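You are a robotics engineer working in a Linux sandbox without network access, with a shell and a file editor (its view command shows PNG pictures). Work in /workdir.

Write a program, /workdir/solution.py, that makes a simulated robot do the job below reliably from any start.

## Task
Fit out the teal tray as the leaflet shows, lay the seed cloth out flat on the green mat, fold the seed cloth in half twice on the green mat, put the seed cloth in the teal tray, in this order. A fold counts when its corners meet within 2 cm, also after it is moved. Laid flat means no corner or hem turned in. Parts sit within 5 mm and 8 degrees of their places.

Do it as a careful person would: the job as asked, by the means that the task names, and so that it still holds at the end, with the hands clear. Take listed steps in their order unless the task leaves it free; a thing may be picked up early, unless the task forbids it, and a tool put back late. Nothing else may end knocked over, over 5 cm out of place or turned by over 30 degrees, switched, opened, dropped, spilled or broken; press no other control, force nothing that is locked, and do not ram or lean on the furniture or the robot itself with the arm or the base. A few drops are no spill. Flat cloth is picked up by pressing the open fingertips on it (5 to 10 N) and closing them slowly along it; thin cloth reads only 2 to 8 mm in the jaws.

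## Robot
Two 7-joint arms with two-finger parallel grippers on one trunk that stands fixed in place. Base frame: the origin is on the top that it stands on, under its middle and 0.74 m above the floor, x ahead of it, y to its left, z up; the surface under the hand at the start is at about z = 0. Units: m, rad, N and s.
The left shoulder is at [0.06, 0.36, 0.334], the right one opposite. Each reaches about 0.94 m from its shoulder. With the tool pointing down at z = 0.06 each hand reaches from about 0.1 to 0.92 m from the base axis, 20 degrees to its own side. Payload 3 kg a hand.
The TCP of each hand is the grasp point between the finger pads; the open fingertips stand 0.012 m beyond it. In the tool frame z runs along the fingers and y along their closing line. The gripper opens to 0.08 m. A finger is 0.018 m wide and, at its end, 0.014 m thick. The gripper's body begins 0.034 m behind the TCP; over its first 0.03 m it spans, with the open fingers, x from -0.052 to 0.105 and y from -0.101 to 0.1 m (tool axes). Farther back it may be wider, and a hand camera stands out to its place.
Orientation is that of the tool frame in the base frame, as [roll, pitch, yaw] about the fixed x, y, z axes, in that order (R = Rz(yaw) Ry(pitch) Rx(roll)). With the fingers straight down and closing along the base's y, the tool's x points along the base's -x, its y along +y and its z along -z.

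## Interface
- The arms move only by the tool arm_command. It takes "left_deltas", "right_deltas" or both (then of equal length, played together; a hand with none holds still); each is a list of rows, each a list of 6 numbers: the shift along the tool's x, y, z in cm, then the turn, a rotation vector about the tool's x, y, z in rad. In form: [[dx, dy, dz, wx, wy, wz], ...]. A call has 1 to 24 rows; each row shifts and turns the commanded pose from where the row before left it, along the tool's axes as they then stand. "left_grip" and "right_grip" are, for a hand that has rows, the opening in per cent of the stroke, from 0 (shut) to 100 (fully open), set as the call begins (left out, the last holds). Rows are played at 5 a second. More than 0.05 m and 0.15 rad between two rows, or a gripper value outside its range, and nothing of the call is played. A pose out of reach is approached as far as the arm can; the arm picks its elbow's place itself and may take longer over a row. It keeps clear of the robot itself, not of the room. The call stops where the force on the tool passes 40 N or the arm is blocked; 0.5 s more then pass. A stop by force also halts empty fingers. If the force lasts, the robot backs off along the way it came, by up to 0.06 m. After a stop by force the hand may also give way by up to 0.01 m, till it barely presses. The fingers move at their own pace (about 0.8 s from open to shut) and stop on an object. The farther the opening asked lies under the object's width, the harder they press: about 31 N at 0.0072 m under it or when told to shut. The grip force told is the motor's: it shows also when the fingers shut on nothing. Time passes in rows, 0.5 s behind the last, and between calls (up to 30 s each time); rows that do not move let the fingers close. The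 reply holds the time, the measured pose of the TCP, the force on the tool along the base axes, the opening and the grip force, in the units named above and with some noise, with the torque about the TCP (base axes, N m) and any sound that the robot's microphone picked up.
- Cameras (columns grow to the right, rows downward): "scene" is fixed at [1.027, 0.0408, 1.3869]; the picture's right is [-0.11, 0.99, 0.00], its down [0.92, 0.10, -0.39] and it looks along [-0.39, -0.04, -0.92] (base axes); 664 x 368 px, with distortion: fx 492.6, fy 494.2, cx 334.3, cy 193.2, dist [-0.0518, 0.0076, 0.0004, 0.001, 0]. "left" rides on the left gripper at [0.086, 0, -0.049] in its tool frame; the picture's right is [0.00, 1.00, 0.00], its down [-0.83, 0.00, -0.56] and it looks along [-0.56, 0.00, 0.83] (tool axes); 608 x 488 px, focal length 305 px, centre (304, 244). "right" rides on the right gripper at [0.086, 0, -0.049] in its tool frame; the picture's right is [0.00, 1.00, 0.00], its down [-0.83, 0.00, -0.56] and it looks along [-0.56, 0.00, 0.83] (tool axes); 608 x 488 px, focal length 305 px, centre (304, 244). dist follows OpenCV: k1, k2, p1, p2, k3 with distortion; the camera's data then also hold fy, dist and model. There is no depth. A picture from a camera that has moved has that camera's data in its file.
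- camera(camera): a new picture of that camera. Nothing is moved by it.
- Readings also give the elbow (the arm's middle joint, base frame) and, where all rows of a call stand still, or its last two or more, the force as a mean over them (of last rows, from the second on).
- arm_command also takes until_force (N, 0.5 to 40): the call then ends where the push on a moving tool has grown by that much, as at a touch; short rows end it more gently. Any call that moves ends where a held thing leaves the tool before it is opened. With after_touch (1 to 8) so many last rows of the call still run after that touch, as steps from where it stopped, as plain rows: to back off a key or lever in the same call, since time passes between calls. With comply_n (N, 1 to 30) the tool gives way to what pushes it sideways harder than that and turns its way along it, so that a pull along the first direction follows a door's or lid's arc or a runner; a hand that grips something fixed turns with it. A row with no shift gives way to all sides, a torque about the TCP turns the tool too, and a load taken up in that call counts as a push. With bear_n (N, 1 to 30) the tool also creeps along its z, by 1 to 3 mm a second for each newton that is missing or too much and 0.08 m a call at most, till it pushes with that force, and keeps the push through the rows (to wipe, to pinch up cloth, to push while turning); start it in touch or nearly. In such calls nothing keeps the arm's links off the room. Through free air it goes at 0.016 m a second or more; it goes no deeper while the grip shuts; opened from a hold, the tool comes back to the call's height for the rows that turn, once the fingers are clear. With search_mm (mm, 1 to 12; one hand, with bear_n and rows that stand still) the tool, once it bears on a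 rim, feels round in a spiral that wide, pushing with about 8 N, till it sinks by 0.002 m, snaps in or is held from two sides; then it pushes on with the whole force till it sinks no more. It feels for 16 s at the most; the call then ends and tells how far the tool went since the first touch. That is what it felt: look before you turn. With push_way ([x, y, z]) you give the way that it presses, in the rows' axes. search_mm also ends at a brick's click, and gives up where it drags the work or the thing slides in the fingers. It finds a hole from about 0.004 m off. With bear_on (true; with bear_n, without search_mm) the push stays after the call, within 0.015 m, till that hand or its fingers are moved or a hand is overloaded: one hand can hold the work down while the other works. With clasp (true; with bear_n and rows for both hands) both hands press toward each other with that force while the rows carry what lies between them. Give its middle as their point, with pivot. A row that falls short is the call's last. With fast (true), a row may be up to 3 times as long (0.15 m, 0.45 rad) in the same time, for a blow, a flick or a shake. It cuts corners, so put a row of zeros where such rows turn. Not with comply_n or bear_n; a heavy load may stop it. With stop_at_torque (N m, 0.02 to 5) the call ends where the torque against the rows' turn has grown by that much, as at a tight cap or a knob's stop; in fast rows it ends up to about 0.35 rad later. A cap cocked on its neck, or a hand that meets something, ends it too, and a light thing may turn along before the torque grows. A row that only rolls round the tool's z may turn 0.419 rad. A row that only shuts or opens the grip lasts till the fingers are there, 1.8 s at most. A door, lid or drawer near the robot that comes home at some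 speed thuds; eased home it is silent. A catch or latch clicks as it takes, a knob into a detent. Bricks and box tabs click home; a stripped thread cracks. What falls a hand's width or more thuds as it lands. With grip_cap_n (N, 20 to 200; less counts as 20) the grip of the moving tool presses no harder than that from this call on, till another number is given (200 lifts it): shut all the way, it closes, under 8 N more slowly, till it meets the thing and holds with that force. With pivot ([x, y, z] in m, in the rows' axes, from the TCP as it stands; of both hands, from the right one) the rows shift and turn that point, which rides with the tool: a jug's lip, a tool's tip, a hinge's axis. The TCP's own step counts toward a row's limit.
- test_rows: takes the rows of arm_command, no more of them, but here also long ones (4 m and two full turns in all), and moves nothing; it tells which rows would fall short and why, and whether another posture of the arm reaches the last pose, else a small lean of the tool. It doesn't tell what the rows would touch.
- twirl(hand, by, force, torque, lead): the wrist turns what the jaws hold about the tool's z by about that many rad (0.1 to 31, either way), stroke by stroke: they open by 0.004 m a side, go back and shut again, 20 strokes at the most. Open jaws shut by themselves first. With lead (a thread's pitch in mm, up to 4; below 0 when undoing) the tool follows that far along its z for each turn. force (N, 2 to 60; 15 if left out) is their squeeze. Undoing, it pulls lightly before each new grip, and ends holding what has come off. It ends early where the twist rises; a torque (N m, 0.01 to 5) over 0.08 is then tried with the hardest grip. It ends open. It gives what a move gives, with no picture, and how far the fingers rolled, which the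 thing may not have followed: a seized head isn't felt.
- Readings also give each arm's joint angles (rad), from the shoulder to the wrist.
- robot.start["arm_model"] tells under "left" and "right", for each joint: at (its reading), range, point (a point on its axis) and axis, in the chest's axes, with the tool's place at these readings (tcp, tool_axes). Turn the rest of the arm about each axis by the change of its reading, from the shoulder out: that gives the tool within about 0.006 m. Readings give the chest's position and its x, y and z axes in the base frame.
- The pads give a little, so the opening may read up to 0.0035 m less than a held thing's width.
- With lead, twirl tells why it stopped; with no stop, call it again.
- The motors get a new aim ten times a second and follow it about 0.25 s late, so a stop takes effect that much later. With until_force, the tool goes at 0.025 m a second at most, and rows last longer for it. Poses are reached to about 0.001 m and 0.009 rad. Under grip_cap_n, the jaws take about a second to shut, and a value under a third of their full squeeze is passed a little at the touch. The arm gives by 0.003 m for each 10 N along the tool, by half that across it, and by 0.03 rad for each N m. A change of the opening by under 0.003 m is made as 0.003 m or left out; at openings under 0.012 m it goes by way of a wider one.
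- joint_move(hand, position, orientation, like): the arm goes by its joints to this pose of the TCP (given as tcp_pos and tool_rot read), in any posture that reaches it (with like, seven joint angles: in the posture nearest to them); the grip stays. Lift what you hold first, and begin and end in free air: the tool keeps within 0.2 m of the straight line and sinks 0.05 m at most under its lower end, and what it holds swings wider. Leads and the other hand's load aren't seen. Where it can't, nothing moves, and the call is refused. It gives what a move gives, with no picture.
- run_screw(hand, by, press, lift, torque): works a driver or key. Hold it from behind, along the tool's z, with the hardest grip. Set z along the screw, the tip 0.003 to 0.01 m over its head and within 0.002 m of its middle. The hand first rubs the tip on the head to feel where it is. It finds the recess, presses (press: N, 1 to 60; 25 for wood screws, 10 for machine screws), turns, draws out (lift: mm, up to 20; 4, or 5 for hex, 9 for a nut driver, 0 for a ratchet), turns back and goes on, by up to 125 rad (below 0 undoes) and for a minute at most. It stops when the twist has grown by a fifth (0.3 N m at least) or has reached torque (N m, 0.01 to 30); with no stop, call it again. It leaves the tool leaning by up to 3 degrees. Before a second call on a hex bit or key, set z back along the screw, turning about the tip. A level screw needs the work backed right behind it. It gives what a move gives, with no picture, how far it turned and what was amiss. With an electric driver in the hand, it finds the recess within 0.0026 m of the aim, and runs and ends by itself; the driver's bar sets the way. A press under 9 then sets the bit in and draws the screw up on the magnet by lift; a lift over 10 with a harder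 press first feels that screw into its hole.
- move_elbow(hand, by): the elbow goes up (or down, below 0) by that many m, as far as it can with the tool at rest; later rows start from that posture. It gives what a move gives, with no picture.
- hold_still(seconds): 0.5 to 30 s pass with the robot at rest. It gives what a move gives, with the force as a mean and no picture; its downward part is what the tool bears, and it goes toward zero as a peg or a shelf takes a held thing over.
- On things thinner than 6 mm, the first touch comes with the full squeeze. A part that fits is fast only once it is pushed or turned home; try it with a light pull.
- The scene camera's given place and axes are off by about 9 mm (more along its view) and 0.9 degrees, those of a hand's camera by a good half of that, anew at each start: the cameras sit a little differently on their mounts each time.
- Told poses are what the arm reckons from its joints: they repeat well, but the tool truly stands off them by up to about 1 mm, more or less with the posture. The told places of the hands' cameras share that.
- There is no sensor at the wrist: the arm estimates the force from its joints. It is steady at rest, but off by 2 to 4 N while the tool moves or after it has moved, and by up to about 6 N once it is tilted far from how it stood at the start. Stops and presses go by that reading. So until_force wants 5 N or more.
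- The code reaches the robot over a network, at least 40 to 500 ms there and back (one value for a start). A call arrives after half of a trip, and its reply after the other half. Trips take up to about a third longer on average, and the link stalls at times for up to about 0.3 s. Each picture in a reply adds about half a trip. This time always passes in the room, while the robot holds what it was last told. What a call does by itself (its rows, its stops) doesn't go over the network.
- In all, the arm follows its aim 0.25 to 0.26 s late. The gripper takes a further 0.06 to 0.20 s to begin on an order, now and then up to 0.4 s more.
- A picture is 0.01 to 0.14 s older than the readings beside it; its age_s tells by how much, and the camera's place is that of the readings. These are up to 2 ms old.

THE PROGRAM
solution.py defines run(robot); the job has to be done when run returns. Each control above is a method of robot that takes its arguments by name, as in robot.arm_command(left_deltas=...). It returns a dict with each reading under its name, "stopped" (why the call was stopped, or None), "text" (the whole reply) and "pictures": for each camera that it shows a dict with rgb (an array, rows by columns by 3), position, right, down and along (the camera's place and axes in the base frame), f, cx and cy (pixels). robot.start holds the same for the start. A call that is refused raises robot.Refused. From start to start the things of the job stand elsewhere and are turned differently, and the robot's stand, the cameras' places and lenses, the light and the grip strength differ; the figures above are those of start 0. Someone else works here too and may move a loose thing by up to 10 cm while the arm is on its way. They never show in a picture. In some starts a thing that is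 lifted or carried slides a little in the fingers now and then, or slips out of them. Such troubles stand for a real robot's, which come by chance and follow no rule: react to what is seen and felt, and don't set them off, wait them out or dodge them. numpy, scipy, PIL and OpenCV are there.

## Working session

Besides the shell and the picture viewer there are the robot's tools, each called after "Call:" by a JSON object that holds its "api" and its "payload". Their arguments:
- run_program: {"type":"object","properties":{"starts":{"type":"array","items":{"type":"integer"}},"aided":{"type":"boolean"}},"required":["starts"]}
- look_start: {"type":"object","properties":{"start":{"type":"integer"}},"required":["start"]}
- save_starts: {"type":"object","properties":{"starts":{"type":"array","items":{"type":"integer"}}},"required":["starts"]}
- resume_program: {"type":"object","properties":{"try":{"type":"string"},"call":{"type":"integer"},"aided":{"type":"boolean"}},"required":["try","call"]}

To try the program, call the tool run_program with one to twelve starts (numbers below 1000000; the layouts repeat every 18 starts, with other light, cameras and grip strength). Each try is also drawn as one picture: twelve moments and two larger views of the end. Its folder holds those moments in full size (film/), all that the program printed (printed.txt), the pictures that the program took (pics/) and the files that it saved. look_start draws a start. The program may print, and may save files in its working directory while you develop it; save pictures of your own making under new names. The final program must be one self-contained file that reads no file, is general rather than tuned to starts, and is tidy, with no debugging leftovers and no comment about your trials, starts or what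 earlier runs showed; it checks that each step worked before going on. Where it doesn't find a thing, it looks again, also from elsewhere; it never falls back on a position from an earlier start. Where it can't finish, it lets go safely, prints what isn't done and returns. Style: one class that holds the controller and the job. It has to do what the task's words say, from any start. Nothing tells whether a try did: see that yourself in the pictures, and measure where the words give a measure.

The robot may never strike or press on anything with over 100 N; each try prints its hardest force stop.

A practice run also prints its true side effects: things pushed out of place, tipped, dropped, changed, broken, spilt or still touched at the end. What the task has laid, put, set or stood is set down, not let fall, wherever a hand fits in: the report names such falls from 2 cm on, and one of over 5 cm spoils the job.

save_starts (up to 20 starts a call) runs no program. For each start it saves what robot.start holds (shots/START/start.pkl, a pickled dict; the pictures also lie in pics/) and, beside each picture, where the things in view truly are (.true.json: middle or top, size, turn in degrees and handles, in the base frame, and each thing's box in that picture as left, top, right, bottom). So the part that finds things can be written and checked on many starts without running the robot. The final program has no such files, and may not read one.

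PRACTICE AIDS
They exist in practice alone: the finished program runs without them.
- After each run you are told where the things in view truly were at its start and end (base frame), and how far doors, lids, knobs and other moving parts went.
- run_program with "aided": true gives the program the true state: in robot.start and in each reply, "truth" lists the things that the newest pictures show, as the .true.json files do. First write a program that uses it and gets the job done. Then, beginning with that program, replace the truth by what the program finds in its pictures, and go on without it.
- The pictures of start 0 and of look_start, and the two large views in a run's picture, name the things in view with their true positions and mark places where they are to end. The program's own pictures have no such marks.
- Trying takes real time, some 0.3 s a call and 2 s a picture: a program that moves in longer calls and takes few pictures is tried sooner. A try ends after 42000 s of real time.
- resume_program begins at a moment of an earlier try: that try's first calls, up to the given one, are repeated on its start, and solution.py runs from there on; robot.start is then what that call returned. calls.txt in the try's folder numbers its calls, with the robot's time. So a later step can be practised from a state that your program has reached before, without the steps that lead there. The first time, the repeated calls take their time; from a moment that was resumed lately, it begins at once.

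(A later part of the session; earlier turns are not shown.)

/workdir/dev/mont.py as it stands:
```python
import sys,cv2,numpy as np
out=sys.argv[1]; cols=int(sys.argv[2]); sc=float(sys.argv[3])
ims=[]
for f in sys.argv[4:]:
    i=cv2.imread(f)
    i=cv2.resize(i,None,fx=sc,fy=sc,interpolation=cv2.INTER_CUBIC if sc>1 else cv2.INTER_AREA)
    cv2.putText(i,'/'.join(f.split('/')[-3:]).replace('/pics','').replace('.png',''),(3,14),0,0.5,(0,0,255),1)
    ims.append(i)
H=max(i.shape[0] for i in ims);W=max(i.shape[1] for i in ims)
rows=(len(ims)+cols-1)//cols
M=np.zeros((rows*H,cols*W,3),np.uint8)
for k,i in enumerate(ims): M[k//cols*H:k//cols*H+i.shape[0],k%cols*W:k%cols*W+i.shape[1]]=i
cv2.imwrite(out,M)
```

View /workdir/v/a.png

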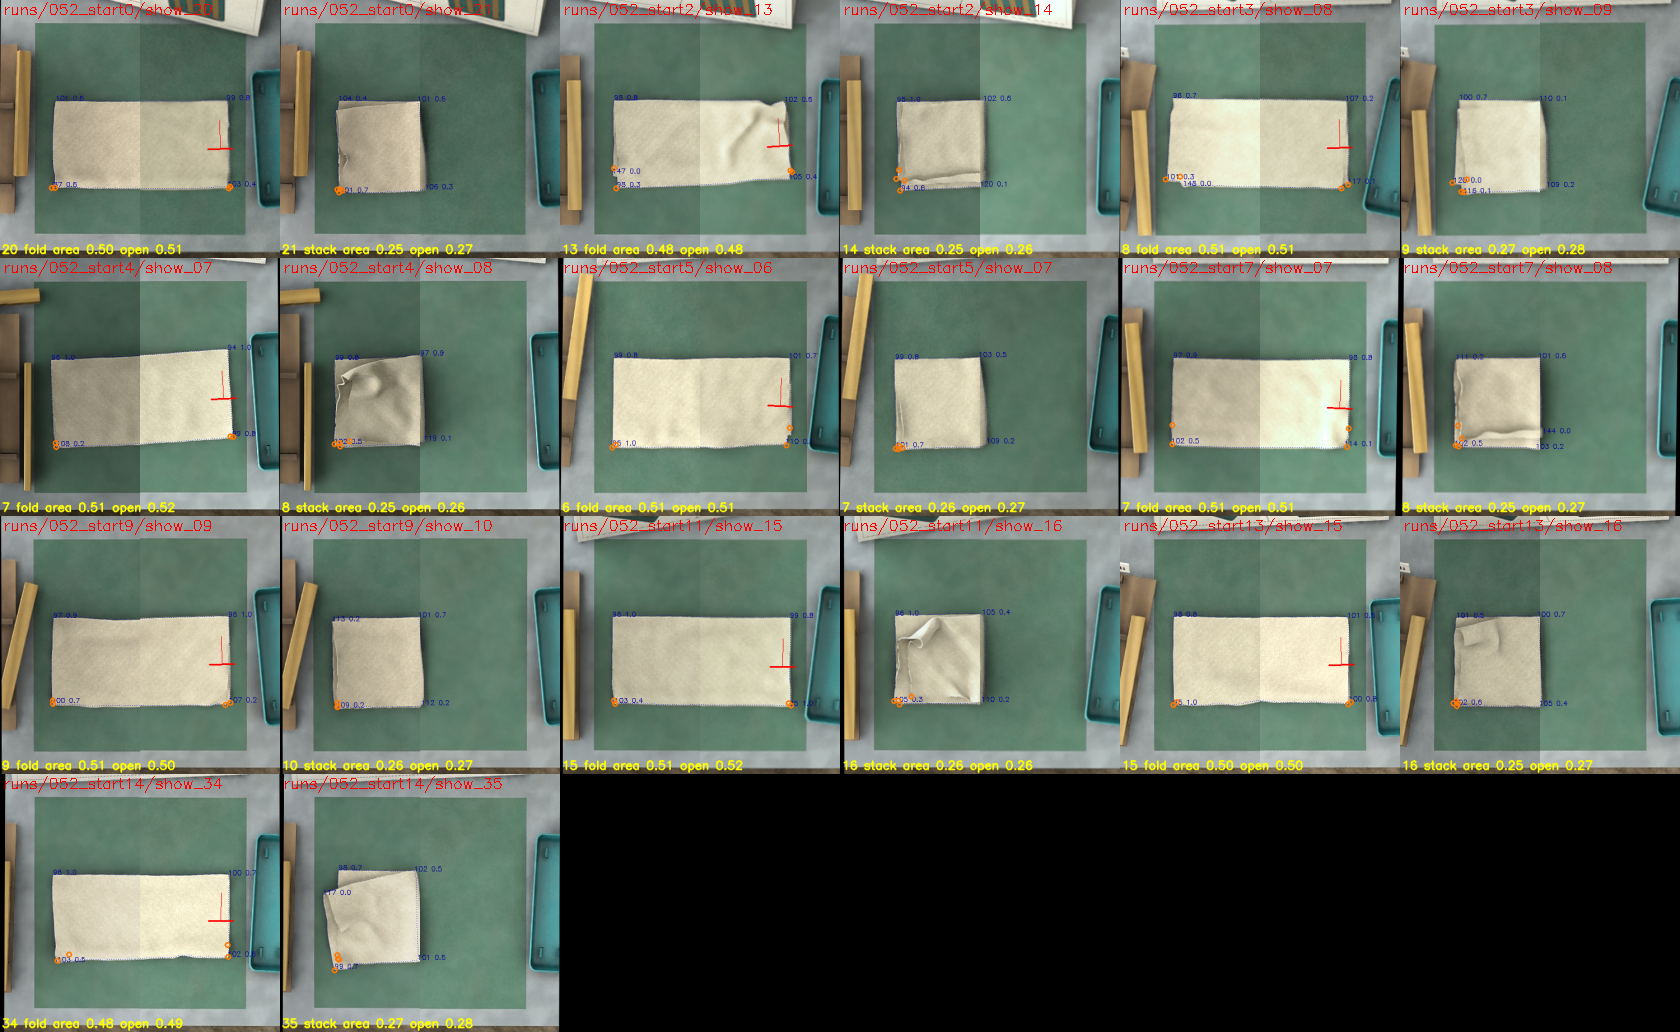

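View /workdir/v/b.png

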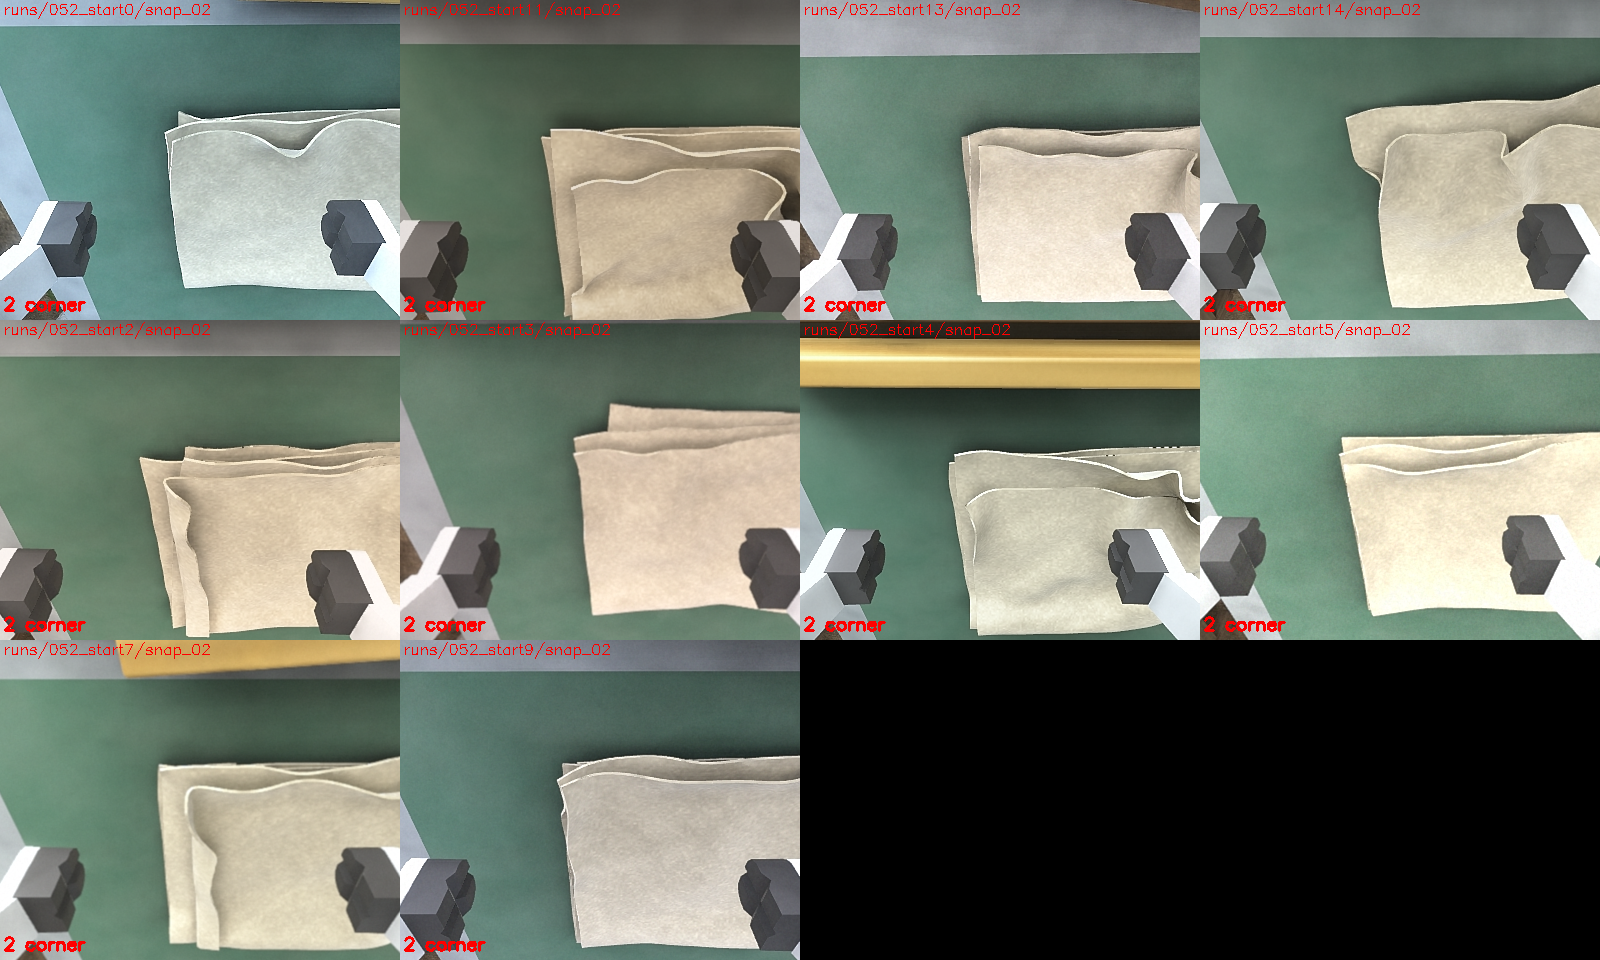

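```bash
cd /workdir && for s in 0 9 13 5 11 4; do echo == $s; tac runs/052_start$s/log.txt | awk '/show .* fold/{exit} {print}' | tac | grep -E 'CN|lifted|pinch |pressed' | grep -v swept | sed 's/| r .*//' | cut -c1-130; done; python3 dev/mont.py v/b.png 4 1 runs/052_start{0,4,11,13,9,5,14,3}/snap_01.png; python3 dev/mont.py v/a.png 3 0.55 runs/052_start{0,9,13,5,11,4}/show_$(echo '*').png >/dev/null; fs=""; for s in 0 9 13 5 11 4; do fs="$fs $(ls runs/052_start$s/show_*.png | tail -1)"; done; python3 dev/mont.py v/a.png 3 1 $fs
```

```text
== 0
 382.4 pressed   l [545 147  14] F[-1  0  5] w44.0 g0 
 384.3 pinch     l [547 126  14] F[-2  2  9] w6.6 g23 
 385.3 lifted    l [545 126  25] F[1 1 0] w6.2 g22 
   CN pinched [[614,-147,5],[614,-141,5],[597,160,8],[601,158,14]] pairs 6 7 all 307 0.034
   CN over [[614,-147,5],[614,-141,5],[599,-43,75],[602,-43,82]] pairs 6 8 all 130 0.094
   CN laid [[613,-147,11],[613,-141,9],[612,-85,9],[613,-84,18]] pairs 6 9 all 63 0.03
   CN open [[614,-147,6],[615,-142,5],[614,-81,11],[618,-144,21]] pairs 5 16 all 66 0.034
 399.4 pressed   l [551 -64  18] F[-1  1  1] w0.0 g23 
 409.2 pressed   l [598 -64  18] F[-1 -1  4] w0.0 g21 
   CN FOLDED [[617,-143,2],[617,-138,2],[619,-134,15],[622,-140,16]] pairs 5 7 all 16 0.02
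 436.8 pressed   l [540 -14  15] F[-1  1  5] w68.2 g1 
 439.5 pinch     l [544 -49  15] F[-1  1 11] w6.7 g21 
 440.5 lifted    l [543 -48  26] F[ 0 -1  0] w6.4 g20 
   CN spine [[619,-155,4],[619,-150,3],[619,-142,15],[624,-152,18]] pairs 5 12 all 17 0.043
   CN turned [[617,82,2],[617,87,1],[617,95,13],[622,86,17]] pairs 5 11 all 17 0.086
   CN stowed [[605,248,15],[604,248,13],[603,261,26],[606,250,29]] pairs 2 12 all 18 0.058
   CN END [[605,248,16],[604,248,13],[603,262,26],[606,250,30]] pairs 3 13 all 19 0.035
== 9
 191.8 pressed   l [545 151  14] F[-1  1  2] w43.8 g0 
 193.2 pinch     l [547 128  14] F[-1  2  7] w5.2 g41 
 194.2 lifted    l [546 129  26] F[0 0 1] w5.2 g41 
   CN pinched [[615,-149,3],[608,-149,1],[594,162,1],[601,152,1]] pairs 7 12 all 312 0.037
   CN over [[615,-149,3],[608,-149,1],[588,-37,77],[601,-46,73]] pairs 7 16 all 137 0.103
   CN laid [[615,-148,4],[608,-148,1],[603,-83,8],[612,-97,30]] pairs 8 28 all 66 0.035
   CN open [[617,-148,1],[610,-148,1],[615,-148,17],[617,-148,15]] pairs 3 7 all 17 0.019
 208.7 pressed   l [547 -70  17] F[0 1 2] w0.0 g29 
 218.5 pressed   l [594 -70  18] F[-2  0  3] w0.0 g32 
   CN FOLDED [[620,-143,1],[613,-143,1],[619,-142,16],[621,-143,13]] pairs 4 7 all 16 0.017
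 244.9 pressed   l [540 -16  15] F[-2  1  5] w68.1 g0 
 247.2 pinch     l [542 -51  15] F[-2  0  9] w7.5 g38 
 248.1 lifted    l [541 -50  26] F[-2  0  0] w7.5 g37 
   CN spine [[620,-157,2],[613,-157,1],[620,-142,16],[621,-156,14]] pairs 7 12 all 22 0.043
   CN turned [[626,91,2],[620,90,1],[625,107,16],[627,93,13]] pairs 6 11 all 23 0.085
   CN stowed [[608,256,11],[602,251,5],[611,275,29],[607,256,19]] pairs 8 10 all 35 0.058
   CN END [[608,256,11],[602,251,5],[612,274,28],[608,256,18]] pairs 7 10 all 34 0.034
== 13
 344.8 pressed   l [547 150  14] F[0 0 2] w43.6 g0 
 346.2 pinch     l [548 128  14] F[-1  1  7] w4.8 g40 
 347.2 lifted    l [547 128  26] F[0 0 0] w4.6 g39 
   CN pinched [[585,161,2],[611,-143,2],[616,-147,3],[585,157,12]] pairs 6 11 all 310 0.031
   CN over [[569,-44,70],[611,-143,2],[616,-147,3],[579,-37,80]] pairs 6 16 all 139 0.1
   CN laid [[586,-73,8],[612,-141,5],[617,-144,6],[587,-91,48]] pairs 6 44 all 77 0.048
   CN open [[600,-142,24],[613,-141,4],[618,-144,6],[609,-149,21]] pairs 6 12 all 26 0.039
 361.8 pressed   l [544 -65  18] F[0 0 3] w0.0 g30 
 371.7 pressed   l [591 -64  18] F[0 0 3] w0.0 g31 
   CN FOLDED [[610,-145,12],[614,-142,3],[619,-144,6],[614,-150,12]] pairs 6 6 all 12 0.033
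 401.3 pressed   l [540 -22  15] F[0 1 4] w68.1 g0 
 403.6 pinch     l [542 -57  15] F[ 1  2 10] w8.1 g20 
 404.6 lifted    l [540 -56  25] F[ 0 -1  1] w6.6 g13 
   CN spine [[611,-156,13],[615,-158,4],[620,-160,6],[616,-166,13]] pairs 6 10 all 12 0.05
   CN turned [[634,87,10],[639,86,3],[644,84,6],[641,78,10]] pairs 6 8 all 11 0.093
   CN stowed [[621,252,20],[623,245,11],[627,244,14],[623,241,17]] pairs 5 6 all 12 0.065
   CN END [[622,254,21],[623,245,11],[627,245,14],[624,242,19]] pairs 5 7 all 13 0.032
== 5
 126.1 pressed   l [544  47  13] F[-2  2  5] w43.2 g0 
 127.9 pinch     l [544  25  14] F[-2  2  8] w6.8 g14 
 128.9 lifted    l [543  26  25] F[-1  2 -1] w6.4 g12 
   CN pinched [[588,57,5],[612,-244,1],[617,-249,3],[595,51,7]] pairs 7 9 all 307 0.032
   CN over [[584,-144,80],[612,-244,1],[617,-249,3],[587,-145,81]] pairs 3 7 all 134 0.099
   CN laid [[604,-184,17],[612,-245,1],[617,-250,2],[606,-185,22]] pairs 5 7 all 69 0.036
   CN open [[615,-240,13],[612,-245,1],[617,-250,3],[617,-246,12]] pairs 6 7 all 14 0.02
 142.9 pressed   l [ 548 -165   16] F[-2  1  2] w0.0 g32 
 152.4 pressed   l [ 595 -165   17] F[-1  2  3] w0.0 g30 
   CN FOLDED [[618,-234,10],[614,-240,1],[619,-246,3],[620,-241,10]] pairs 7 8 all 14 0.016
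 180.9 pressed   l [ 535 -112   14] F[-1  4  7] w68.0 g1 
 183.2 pinch     l [ 540 -147   15] F[ 0  3 10] w4.0 g41 
 184.2 lifted    l [ 537 -146   24] F[ 0  0 -1] w4.0 g41 
   CN spine [[619,-235,11],[617,-243,1],[621,-248,3],[621,-243,10]] pairs 7 8 all 15 0.048
   CN turned [[563,-18,8],[558,-26,1],[562,-32,3],[563,-28,9]] pairs 7 7 all 15 0.092
   CN stowed [[585,151,15],[574,136,5],[577,133,7],[579,137,14]] pairs 5 8 all 21 0.066
   CN END [[584,148,14],[573,136,5],[576,132,7],[577,135,14]] pairs 5 8 all 19 0.037
== 11
 368.1 pressed   l [551 203  14] F[-2  0  5] w43.8 g0 
 369.6 pinch     l [552 181  14] F[-2  2  7] w2.7 g20 
 370.8 lifted    l [550 181  26] F[-2  0  3] w2.7 g20 
   CN pinched [[609,-97,3],[616,-95,1],[600,213,24],[584,209,1]] pairs 8 28 all 311 0.031
   CN over [[609,-97,3],[615,-95,1],[605,-1,101],[595,-11,80]] pairs 7 25 all 138 0.101
   CN laid [[609,-93,2],[614,-91,1],[604,-67,40],[591,-62,20]] pairs 5 24 all 47 0.057
   CN open [[610,-93,2],[616,-91,1],[606,-100,20],[598,-60,14]] pairs 6 20 all 41 0.052
 387.6 pressed   l [545 -14  18] F[-2  0  1] w0.0 g16 
 398.9 pressed   l [590 -14  18] F[-1 -1  3] w0.0 g16 
   CN FOLDED [[610,-91,1],[617,-89,1],[611,-99,8],[603,-68,13]] pairs 7 11 all 32 0.051
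 429.5 pressed   l [535  35  15] F[-2  0  4] w67.8 g0 
 432.2 pinch     l [536   0  15] F[-2  2  9] w14.4 g19 
 433.4 lifted    l [535   1  25] F[-2  0  1] w14.1 g19 
   CN spine [[609,-109,1],[615,-107,1],[609,-117,8],[599,-85,13]] pairs 6 11 all 34 0.045
   CN turned [[591,114,1],[597,116,1],[590,108,6],[583,139,11]] pairs 6 8 all 32 0.087
   CN stowed [[593,252,27],[612,279,9],[609,275,15],[600,308,21]] pairs 8 30 all 57 0.06
   CN END [[593,252,24],[612,281,9],[609,277,16],[601,311,21]] pairs 9 31 all 60 0.044
== 4
 194.9 pressed   l [532 204  13] F[-1  1  5] w43.7 g0 
 196.6 pinch     l [534 181  14] F[-3  1  8] w2.4 g37 
 198.0 lifted    l [532 182  25] F[-1 -1  0] w2.4 g37 
   CN pinched [[610,-94,1],[579,206,18],[585,211,17],[616,-92,2]] pairs 6 8 all 306 0.032
   CN over [[610,-94,1],[589,-2,92],[595,8,93],[616,-92,2]] pairs 6 12 all 138 0.113
   CN laid [[607,-93,1],[579,-46,16],[599,-38,10],[613,-92,2]] pairs 6 22 all 59 0.044
   CN open [[609,-93,1],[588,-70,22],[608,-90,28],[615,-92,3]] pairs 6 26 all 40 0.041
 219.3 pressed   l [540 -15  17] F[-1  0  2] w0.0 g29 
 232.6 pressed   l [585 -10  17] F[-1  1  4] w0.0 g29 
   CN FOLDED [[610,-89,1],[607,-71,16],[612,-98,8],[616,-88,2]] pairs 6 12 all 29 0.037
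 268.7 pressed   l [531  34  14] F[-3  1  6] w68.2 g0 
 271.5 pinch     l [533   0  15] F[-2  1  9] w5.3 g7 
 273.3 lifted    l [532   0  25] F[-1  2 -1] w3.4 g37 
   CN spine [[611,-101,1],[602,-80,18],[611,-109,9],[616,-99,3]] pairs 6 11 all 32 0.057
   CN turned [[626,136,1],[616,151,19],[626,127,7],[632,138,2]] pairs 6 11 all 29 0.1
   CN stowed [[614,303,14],[603,324,26],[610,295,21],[617,302,18]] pairs 5 10 all 30 0.071
   CN END [[614,303,14],[601,324,27],[610,295,22],[618,303,18]] pairs 6 12 all 31 0.051
```

View /workdir/v/b.png

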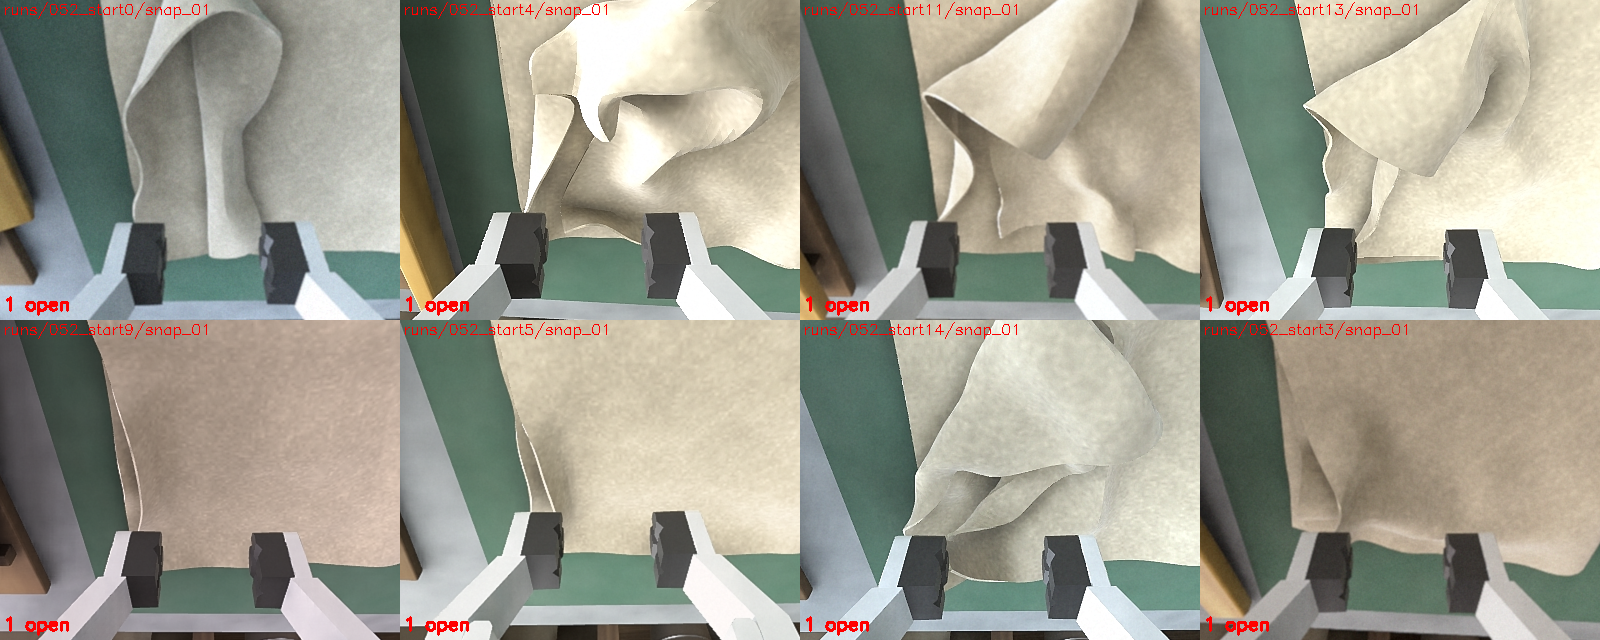

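View /workdir/v/a.png

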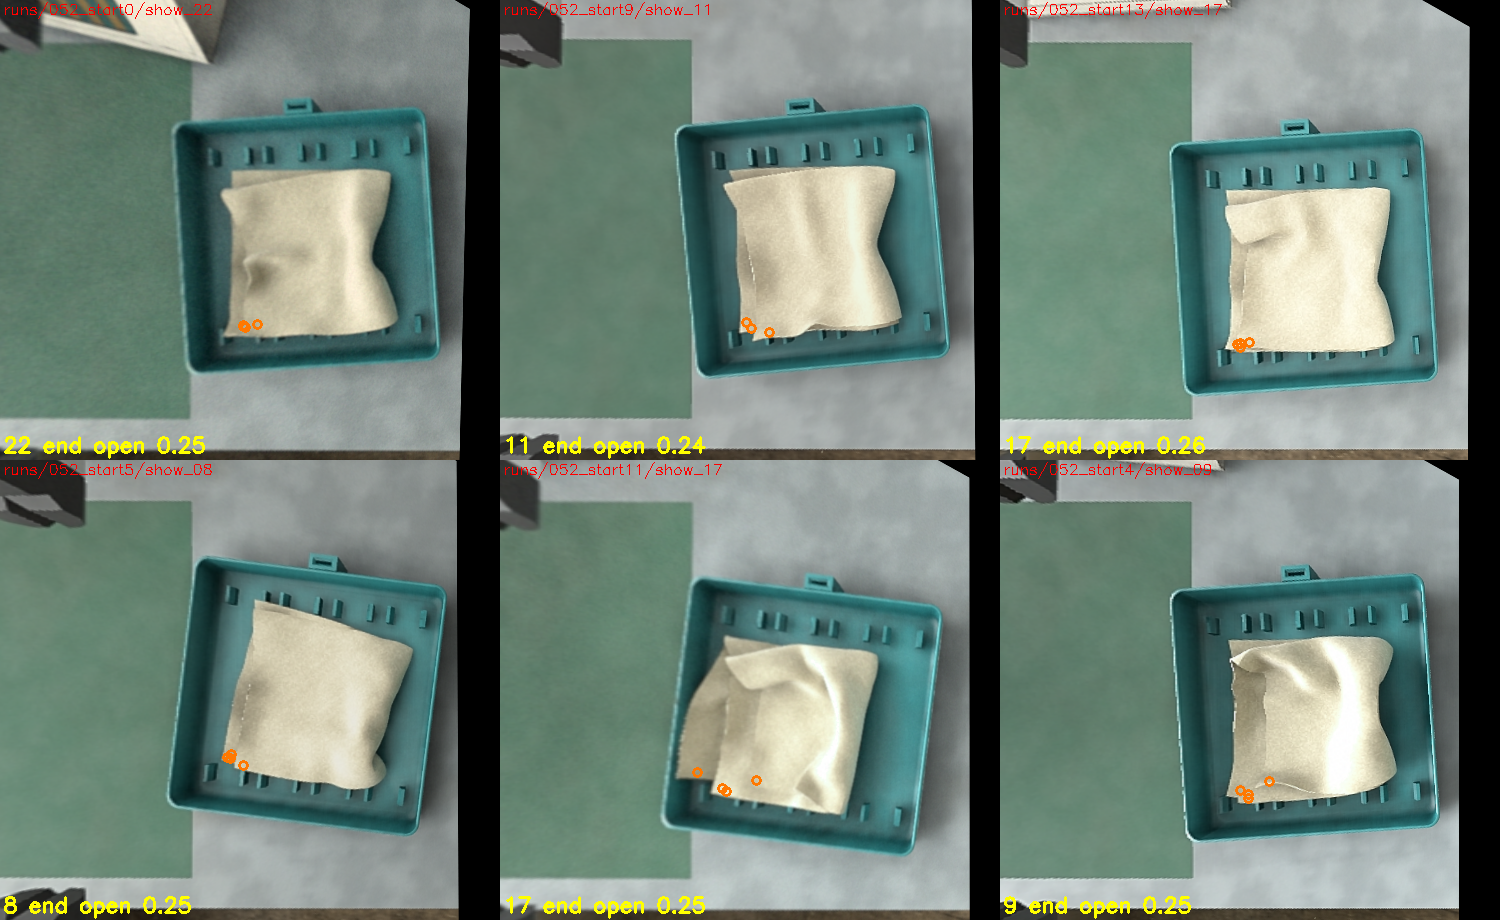

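```bash
cd /workdir; wc -l src/*.py dev/*.py; cat src/a_head.py src/e_class.py
```

```text
   159 src/a_head.py
   167 src/b_vision.py
   160 src/c_parts_vision.py
   192 src/d_cloth_vision.py
   217 src/e_class.py
   321 src/f_parts.py
   318 src/g_cloth.py
    24 dev/a1.py
    16 dev/a2.py
    52 dev/base.py
   114 dev/dbg.py
     7 dev/ed.py
    13 dev/mont.py
    25 dev/r_all.py
    22 dev/r_cloth.py
     5 dev/r_flat.py
    13 dev/r_parts.py
    17 dev/t_cal.py
    20 dev/t_cl.py
    12 dev/t_edge.py
     4 dev/t_find.py
    21 dev/t_force.py
    11 dev/t_gap.py
    20 dev/t_hand.py
    14 dev/t_label.py
     6 dev/t_off.py
    24 dev/t_pair.py
    22 dev/t_parts.py
    19 dev/t_pass.py
    13 dev/t_pk.py
    13 dev/t_pk2.py
    16 dev/t_pk3.py
    26 dev/t_size.py
    56 dev/tools.py
  2139 total
"""Fit out the sprouting tray, lay the seed cloth flat, fold it twice and put it in the tray."""
from itertools import combinations, product
from types import SimpleNamespace

import cv2
import numpy as np
from scipy.optimize import least_squares
from scipy.spatial.transform import Rotation

HANDS = ("left", "right")
SIDE = {"left": 1.0, "right": -1.0}
OTHER = {"left": "right", "right": "left"}
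UP = np.array([0.0, 0.0, 1.0])

# The hand, in its tool frame (m).
TIP = 0.012
STROKE = 0.08
CAMERA_MOUNT = np.array([0.086, 0.0, -0.049])
FLIP = np.diag([-1.0, 1.0, -1.0])
HAND_BOXES = (((-0.034, -0.101, -0.12), (0.034, 0.101, -0.034)),
              ((-0.052, -0.025, -0.12), (0.105, 0.025, -0.034)))
REACH = 0.79
SAFE_HEIGHT = 0.17
# Nearer to its shoulder than this, an arm is too stiff to press gently on the table.
STIFF_RANGE = 0.425

# The things of the job (m).
CLOTH = 0.313
LAYER = 0.0012
TRAY = np.array([0.229, 0.229, 0.031])
TRAY_FLOOR = 0.004
SLOTS = (0.078, 0.026, -0.026, -0.078)
POCKET = np.array([-0.1218, 0.0])
POCKET_FLOOR = 0.012
POCKET_THROAT = 0.0295
BOARD = np.array([0.3, 0.2, 0.008])
RIBS = (-0.04, 0.1)
HOLDER = np.array([-0.1395, 0.03])
LATH = np.array([0.218, 0.024, 0.012])
PLATE = np.array([0.002, 0.056, 0.032])
STAKE = np.array([0.002, 0.014, 0.05])
PLATE_HEIGHT = STAKE[2] + PLATE[2] / 2

# A pinch across a hem: how far inside it the inner fingertip stands, and the opening (m).
HEM_DEPTH = 0.034
HEM_OPENING = 0.044
# The same for a pinch across the spine of the folded cloth.
SPINE_DEPTH = 0.06
SPINE_OPENING = 0.068
# How far inside a hem the shut fingers stand as they begin to smooth it out.
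SWEEP_DEPTH = 0.085

FOLD_ASIDE = 0.01

# The mat's colour as log(G/R), log(G/B); every picture is balanced to it.
MAT_CHROMA = np.array([0.27, 0.16])


# ---------------------------------------------------------------- geometry

def unit(v):
    v = np.asarray(v, float)
    return v / np.maximum(np.linalg.norm(v, axis=-1, keepdims=True), 1e-12)


def wrap(angle, period=2 * np.pi):
    return (angle + period / 2) % period - period / 2


def ramp(values, low, high):
    return np.clip((values - low) / (high - low), 0, 1)


def heading(v):
    return float(np.arctan2(v[1], v[0]))


def way(angle):
    return np.array([np.cos(angle), np.sin(angle)])


def cross(a, b):
    return a[..., 0] * b[..., 1] - a[..., 1] * b[..., 0]


def at(xy, z):
    xy = np.asarray(xy, float)[..., :2]
    return np.concatenate([xy, np.broadcast_to(z, xy.shape[:-1])[..., None]], -1)


def turned(yaw, pitch=0.0, roll=0.0):
    return Rotation.from_euler("xyz", [roll, pitch, yaw]).as_matrix()


def pose(xy, z, yaw, pitch=0.0, roll=0.0):
    """A hand's pose: fingers down, the camera behind them as seen along yaw.

    Pitch swings the fingertips ahead and roll swings them to the left. Yaw is not wrapped.
    """
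    return np.array([xy[0], xy[1], z, yaw, pitch, roll], float)


def leaning(xy, z, yaw, lean):
    """A pose whose fingertips are swung away from the robot, whatever its yaw."""
    return pose(xy, z, yaw, lean * np.cos(yaw), -lean * np.sin(yaw))


def tool_axes(p):
    return Rotation.from_euler("yxz", [-p[4], p[5], p[3]]).as_matrix() @ FLIP


def raised(p, by):
    return p + [0, 0, by, 0, 0, 0]


def shifted(p, by):
    return p + [by[0], by[1], 0, 0, 0, 0]


def left_of(v):
    return np.array([-v[1], v[0]])


def beside(place, offset, z):
    """The upright place at an offset in a thing's own level axes."""
    return pose(place[:2] + turned(place[3])[:2, :2] @ offset, z, place[3])


def bringing(held, goal):
    """The hand's pose that has a thing at a goal, given the thing's place in the hand's upright axes."""
    p = pose(goal, goal[2], goal[3] - held[3], held[4] - goal[4], goal[5])
    p[:3] -= tool_axes(p) @ FLIP @ held[:3]
    return p


def camera_pose(xy, z, yaw, pitch=0.0, roll=0.0):
    """The pose that puts a hand's camera at a point."""
    p = pose(xy, z, yaw, pitch, roll)
    p[:3] -= tool_axes(p) @ CAMERA_MOUNT
    return p


def outline(corners, spacing, inset=0.0):
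    """Points along a level polygon (anticlockwise), with their tangents and outward normals."""
    points, tangents = [], []
    for a, b in zip(corners, np.roll(corners, -1, 0)):
        length = np.linalg.norm(b - a)
        steps = np.linspace(inset, length - inset, spacing)[:, None]
        points.append(a + steps * unit(b - a))
        tangents.append(np.tile(unit(b - a), (spacing, 1)))
    tangents = np.vstack(tangents)
    return np.vstack(points), tangents, np.cross(tangents, UP)


def rectangle(centre, yaw, length, width, z=0.0):
    signs = np.array([[-1, -1], [1, -1], [1, 1], [-1, 1]])
    return at(np.asarray(centre)[:2] + (signs * [length / 2, width / 2]) @ turned(yaw)[:2, :2].T, z)


# ---------------------------------------------------------------- room for the hands

def hand_points(p):
    """Points on the hand's body and camera at a pose."""
    local = [np.array(list(product(*(np.linspace(a, b, n) for a, b, n in zip(low, high, counts)))))
             for (low, high), counts in zip(HAND_BOXES, ((3, 9, 3), (7, 3, 3)))]
    return p[:3] + np.vstack(local) @ tool_axes(p).T


def finger_points(p, opening):
    """Points on the ends of the two fingers at a pose."""
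    spans = [sign * (opening / 2 + thick) for sign in (-1, 1) for thick in (0.0, 0.007, 0.014)]
    return p[:3] + np.array(list(product((-0.009, 0.0, 0.009), spans, (TIP,)))) @ tool_axes(p).T


def beyond_box(points, place, size):
    """Roughly how far points are beside an upright box."""
    return (np.abs((points[:, :2] - place[:2]) @ turned(place[3])[:2, :2]) - np.array(size[:2]) / 2).max(1)


def shoulder(hand):
    return np.array([0.06, 0.36 * SIDE[hand]])


def arm_of(hand, p):
    """From the shoulder to the wrist, as seen from above."""
    return p[:2] - 0.3 * tool_axes(p)[:2, 2] - shoulder(hand)


def in_reach(hand, p, margin=0.3):
    """Whether the wrist gets to a pose, and the last joint is in range there."""
    arm = arm_of(hand, p)
    twist = SIDE[hand] * (p[3] - heading(arm))
    return 0.27 < np.linalg.norm(arm) < REACH and -3.64 + margin < twist < 2.07 - margin


def gap_between(left, right):
    """Roughly the least room between the two hands and forearms."""
    hands, arms = [], []
    for hand, p in zip(HANDS, (left, right)):
        hands.append(hand_points(p))
        wrist = p[:3] - 0.31 * tool_axes(p)[:, 2]
        back = shoulder(hand) - wrist[:2]
        rise = np.interp(np.linalg.norm(back), (0.35, 0.6, 0.8), (1.3, 0.6, 0.15))
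        forearm = [wrist + at(unit(back) * d, rise * max(d - 0.09, 0.0)) for d in np.linspace(0, 0.33, 12)]
        arms.append(np.vstack([np.linspace(p[:3] - 0.13 * tool_axes(p)[:, 2], wrist, 7), forearm]))

    def least(a, b):
        return np.linalg.norm(a[:, None] - b, axis=-1).min()

    return min(least(*hands) - 0.005, least(*arms) - 0.115,
               least(hands[0], arms[1]) - 0.06, least(hands[1], arms[0]) - 0.06)


def hem_grip(hem, inward, yaw, depth=HEM_DEPTH, opening=HEM_OPENING, thickness=0.0):
    """A pinch across a hem: one fingertip stays on the cloth while the other scrapes the hem up to it."""
    roll = thickness / (opening + 0.014) * np.sign(cross(way(yaw), inward))
    return SimpleNamespace(pose=pose(hem + (depth - opening / 2) * inward, TIP + 0.01, yaw, 0.0, roll),
                           opening=opening, follow=opening / 2 * inward)


def plain_grip(point, yaw, opening, pitch=0.0):
    """A pinch that gathers the cloth from both sides."""
    return SimpleNamespace(pose=pose(point, TIP + 0.01, yaw, pitch), opening=opening, follow=np.zeros(2))


def stroke_to(hem, outward, yaw):
    """The poses of a stroke out over a hem, each with its opening.

    The inner fingertip stays where it is, and the outer one glides a layer higher.
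    """
    return [(pose(hem + (opening / 2 - SWEEP_DEPTH) * outward, TIP + 0.003, yaw, 0.0,
                  np.sign(cross(way(yaw), outward)) * 0.0026 / (max(opening, 0.016) + 0.014)), opening)
            for opening in np.linspace(0.0, STROKE, 4)]


class Trouble(Exception):
    """A step of the job did not work."""


class Slip(Trouble):
    """A hand lost what it held."""


class SproutingTrayJob:
    """The controller and the job."""

    def __init__(self, robot):
        self.robot = robot
        self.state = robot.start
        self.aim = {hand: np.zeros(6) for hand in HANDS}
        self.aim = {hand: self.measured(hand) for hand in HANDS}
        self.gains = {hand: np.ones(3, np.float32) for hand in HANDS}
        self.mounts = {hand: np.zeros(6) for hand in HANDS}
        self.mat = self.leaflet = self.tray = self.board = self.label = self.clearance = None
        self.laths = []
        self.misses = []

    # ------------------------------------------------------------ motion

    def measured(self, hand):
        axes = Rotation.from_euler("xyz", self.state[hand + "_tool_rot"]).as_matrix()
        pitch, roll, yaw = Rotation.from_matrix(axes @ FLIP).as_euler("yxz")
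        p = self.state[hand + "_tcp_pos"]
        return pose(p, p[2], self.aim[hand][3] + wrap(yaw - self.aim[hand][3]), -pitch, roll)

    def width(self, hand):
        return self.state[hand + "_gripper_width"]

    def force(self, hand):
        return np.array(self.state.get(hand + "_mean force", self.state[hand + "_force"]))

    def move(self, paths, step=0.045, opening=None, rest=0, **options):
        """Move hands together through their poses; returns why they were stopped, if they were."""
        paths = {hand: np.vstack([self.aim[hand], path]) for hand, path in paths.items()}
        poses = {hand: [path[0]] for hand, path in paths.items()}
        for leg in range(1, len(next(iter(paths.values())))):
            spans = [path[leg] - path[leg - 1] for path in paths.values()]
            count = max(max(np.linalg.norm(s[:3]) / step, np.hypot(s[3], np.hypot(s[4], s[5])) / 0.125) for s in spans)
            for hand, path in paths.items():
                poses[hand] += list(np.linspace(path[leg - 1], path[leg], max(1, int(np.ceil(count))) + 1)[1:])
        rows = {hand: [self.row(a, b) for a, b in zip(line, line[1:])] + [[0.0] * 6] * rest
                for hand, line in poses.items()}
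        if opening is not None:
            options.update({hand + "_grip": float(np.clip(100 * opening / STROKE, 0, 100)) for hand in paths})
        for first in range(0, len(next(iter(rows.values()))), 24):
            self.state = self.robot.arm_command(**{hand + "_deltas": line[first:first + 24]
                                                   for hand, line in rows.items()}, **options)
            for hand, line in poses.items():
                self.aim[hand] = line[min(first + 24, len(line) - 1)]
                reached = self.measured(hand)
                off = np.linalg.norm((reached - self.aim[hand])[:3])
                if self.state["stopped"] or "bear_n" in options or off > (0.002 if rest and not any(rows[hand][:first + 24][-1]) else 0.008):
                    self.aim[hand] = reached
            if self.state["stopped"]:
                break
        return self.state["stopped"]

    @staticmethod
    def row(start, end):
        axes = tool_axes(start)
        turn = Rotation.from_matrix(axes.T @ tool_axes(end)).as_rotvec()
        return [float(v) for v in (*(100 * (end - start)[:3] @ axes), *turn)]

    def holds(self, hand):
        return self.width(hand) > 0.0008

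    def carry(self, paths, **options):
        """Move hands that hold something, and go no further if they lose it or are stopped."""
        stopped = self.move(paths, **options)
        if not all(self.holds(hand) for hand in paths):
            raise Slip("what was held slipped from the fingers")
        if stopped and "until_force" not in options:
            raise Trouble(stopped)

    def stay(self, hands, rows=1, **options):
        return self.move({hand: self.aim[hand] for hand in hands}, rest=rows - 1, **options)

    def unwind(self):
        """Bring raised arms that have wound themselves round at the shoulder back to their plain posture."""
        for hand, p in self.aim.items():
            if abs(self.state[hand + "_joint angles"][2]) > 0.55 and p[2] > 0.16:
                out = SIDE[hand] * heading(arm_of(hand, p))
                try:
                    self.state = self.robot.joint_move(
                        hand=hand, position=p[:3].tolist(), like=[-out, 0.0, 0.0, 2.2, 0.0, 1.0, SIDE[hand] * p[3] - out],
                        orientation=Rotation.from_matrix(tool_axes(p)).as_euler("xyz").tolist())
                except self.robot.Refused:
                    continue

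    def look(self, hand):
        return self.corrected(make_view(self.robot.camera(camera=hand)["pictures"][hand], hand, self.width(hand)))

    def corrected(self, view):
        view.rgb = np.where(view.rgb.min(-1, keepdims=True) > 250, view.rgb, view.rgb * self.gains[view.hand])
        return remounted(view, self.mounts[view.hand])

    def boxes(self, skip=None):
        """The rigid things on the table, as places and sizes of boxes that stand on it."""
        boxes = [(lath, (*LATH[:2], lath_ends(lath)[:, 2].max() + LATH[2] / 2)) for lath in self.laths if lath is not skip]
        if self.board is not None:
            boxes += [(self.board, BOARD)] + [(beside(self.board, (x, 0.0), 0.0), (0.008, BOARD[1], 0.016)) for x in RIBS]
        if self.tray is not None:
            boxes += [(self.tray, (*TRAY[:2], TRAY_FLOOR)), (beside(self.tray, POCKET, 0.0), (0.014, 0.026, 0.034))]
            for sign in (-1, 1):
                boxes += [(beside(self.tray, (0.113 * sign, 0.0), 0.0), (0.004, *TRAY[1:])),
                          (beside(self.tray, (0.0, 0.113 * sign), 0.0), (TRAY[0], 0.004, TRAY[2]))]
        if self.label is not None and self.label is not skip:
            boxes.append((self.label, (0.01, PLATE[1], self.label[2] + PLATE[2] / 2)))
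        return boxes

    def room_at(self, p, opening=None, skip=None):
        """The least room between a hand and the rigid things; its fingers count if an opening is given."""
        points = hand_points(p) if opening is None else np.vstack([hand_points(p), finger_points(p, opening)])
        rooms = [points[:, 1].min() - (self.mat[1] - 0.65)]
        if self.leaflet is not None:
            ahead = points[:, :2] @ self.leaflet.normal - self.leaflet.depth + 0.48 * points[:, 2]
            aside = np.abs(points[:, 1] - self.mat[1]) - 0.28
            rooms.append(np.max([0.9 * ahead, aside, points[:, 2] - 0.27], 0).min())
        rooms += [np.maximum(beyond_box(points, place, size), points[:, 2] - size[2]).min() for place, size in self.boxes(skip)]
        return min(rooms)

    # ------------------------------------------------------------ finding the way about

    def survey(self):
        """Find the mat, and calibrate both cameras on its edges."""
        self.move({hand: camera_pose((0.44, 0.24 * SIDE[hand]), 0.40, 0.0, -0.3) for hand in HANDS}, opening=STROKE)
        views = [self.look(hand) for hand in HANDS]
        mat = locate_mat(views)
        if mat is None:
            raise Trouble("the green mat was not found")
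        for ahead, aside, z, yaw in ((0.0, 0.26, 0.27, 1.57), (0.15, 0.2, 0.32, 2.6)):
            self.move({hand: camera_pose(mat[:2] + [ahead, aside * SIDE[hand]], z, -yaw * SIDE[hand], -0.1)
                       for hand in HANDS})
            views += [self.look(hand) for hand in HANDS]
        self.gains, self.mounts, self.mat, share = calibrate(views, mat)
```

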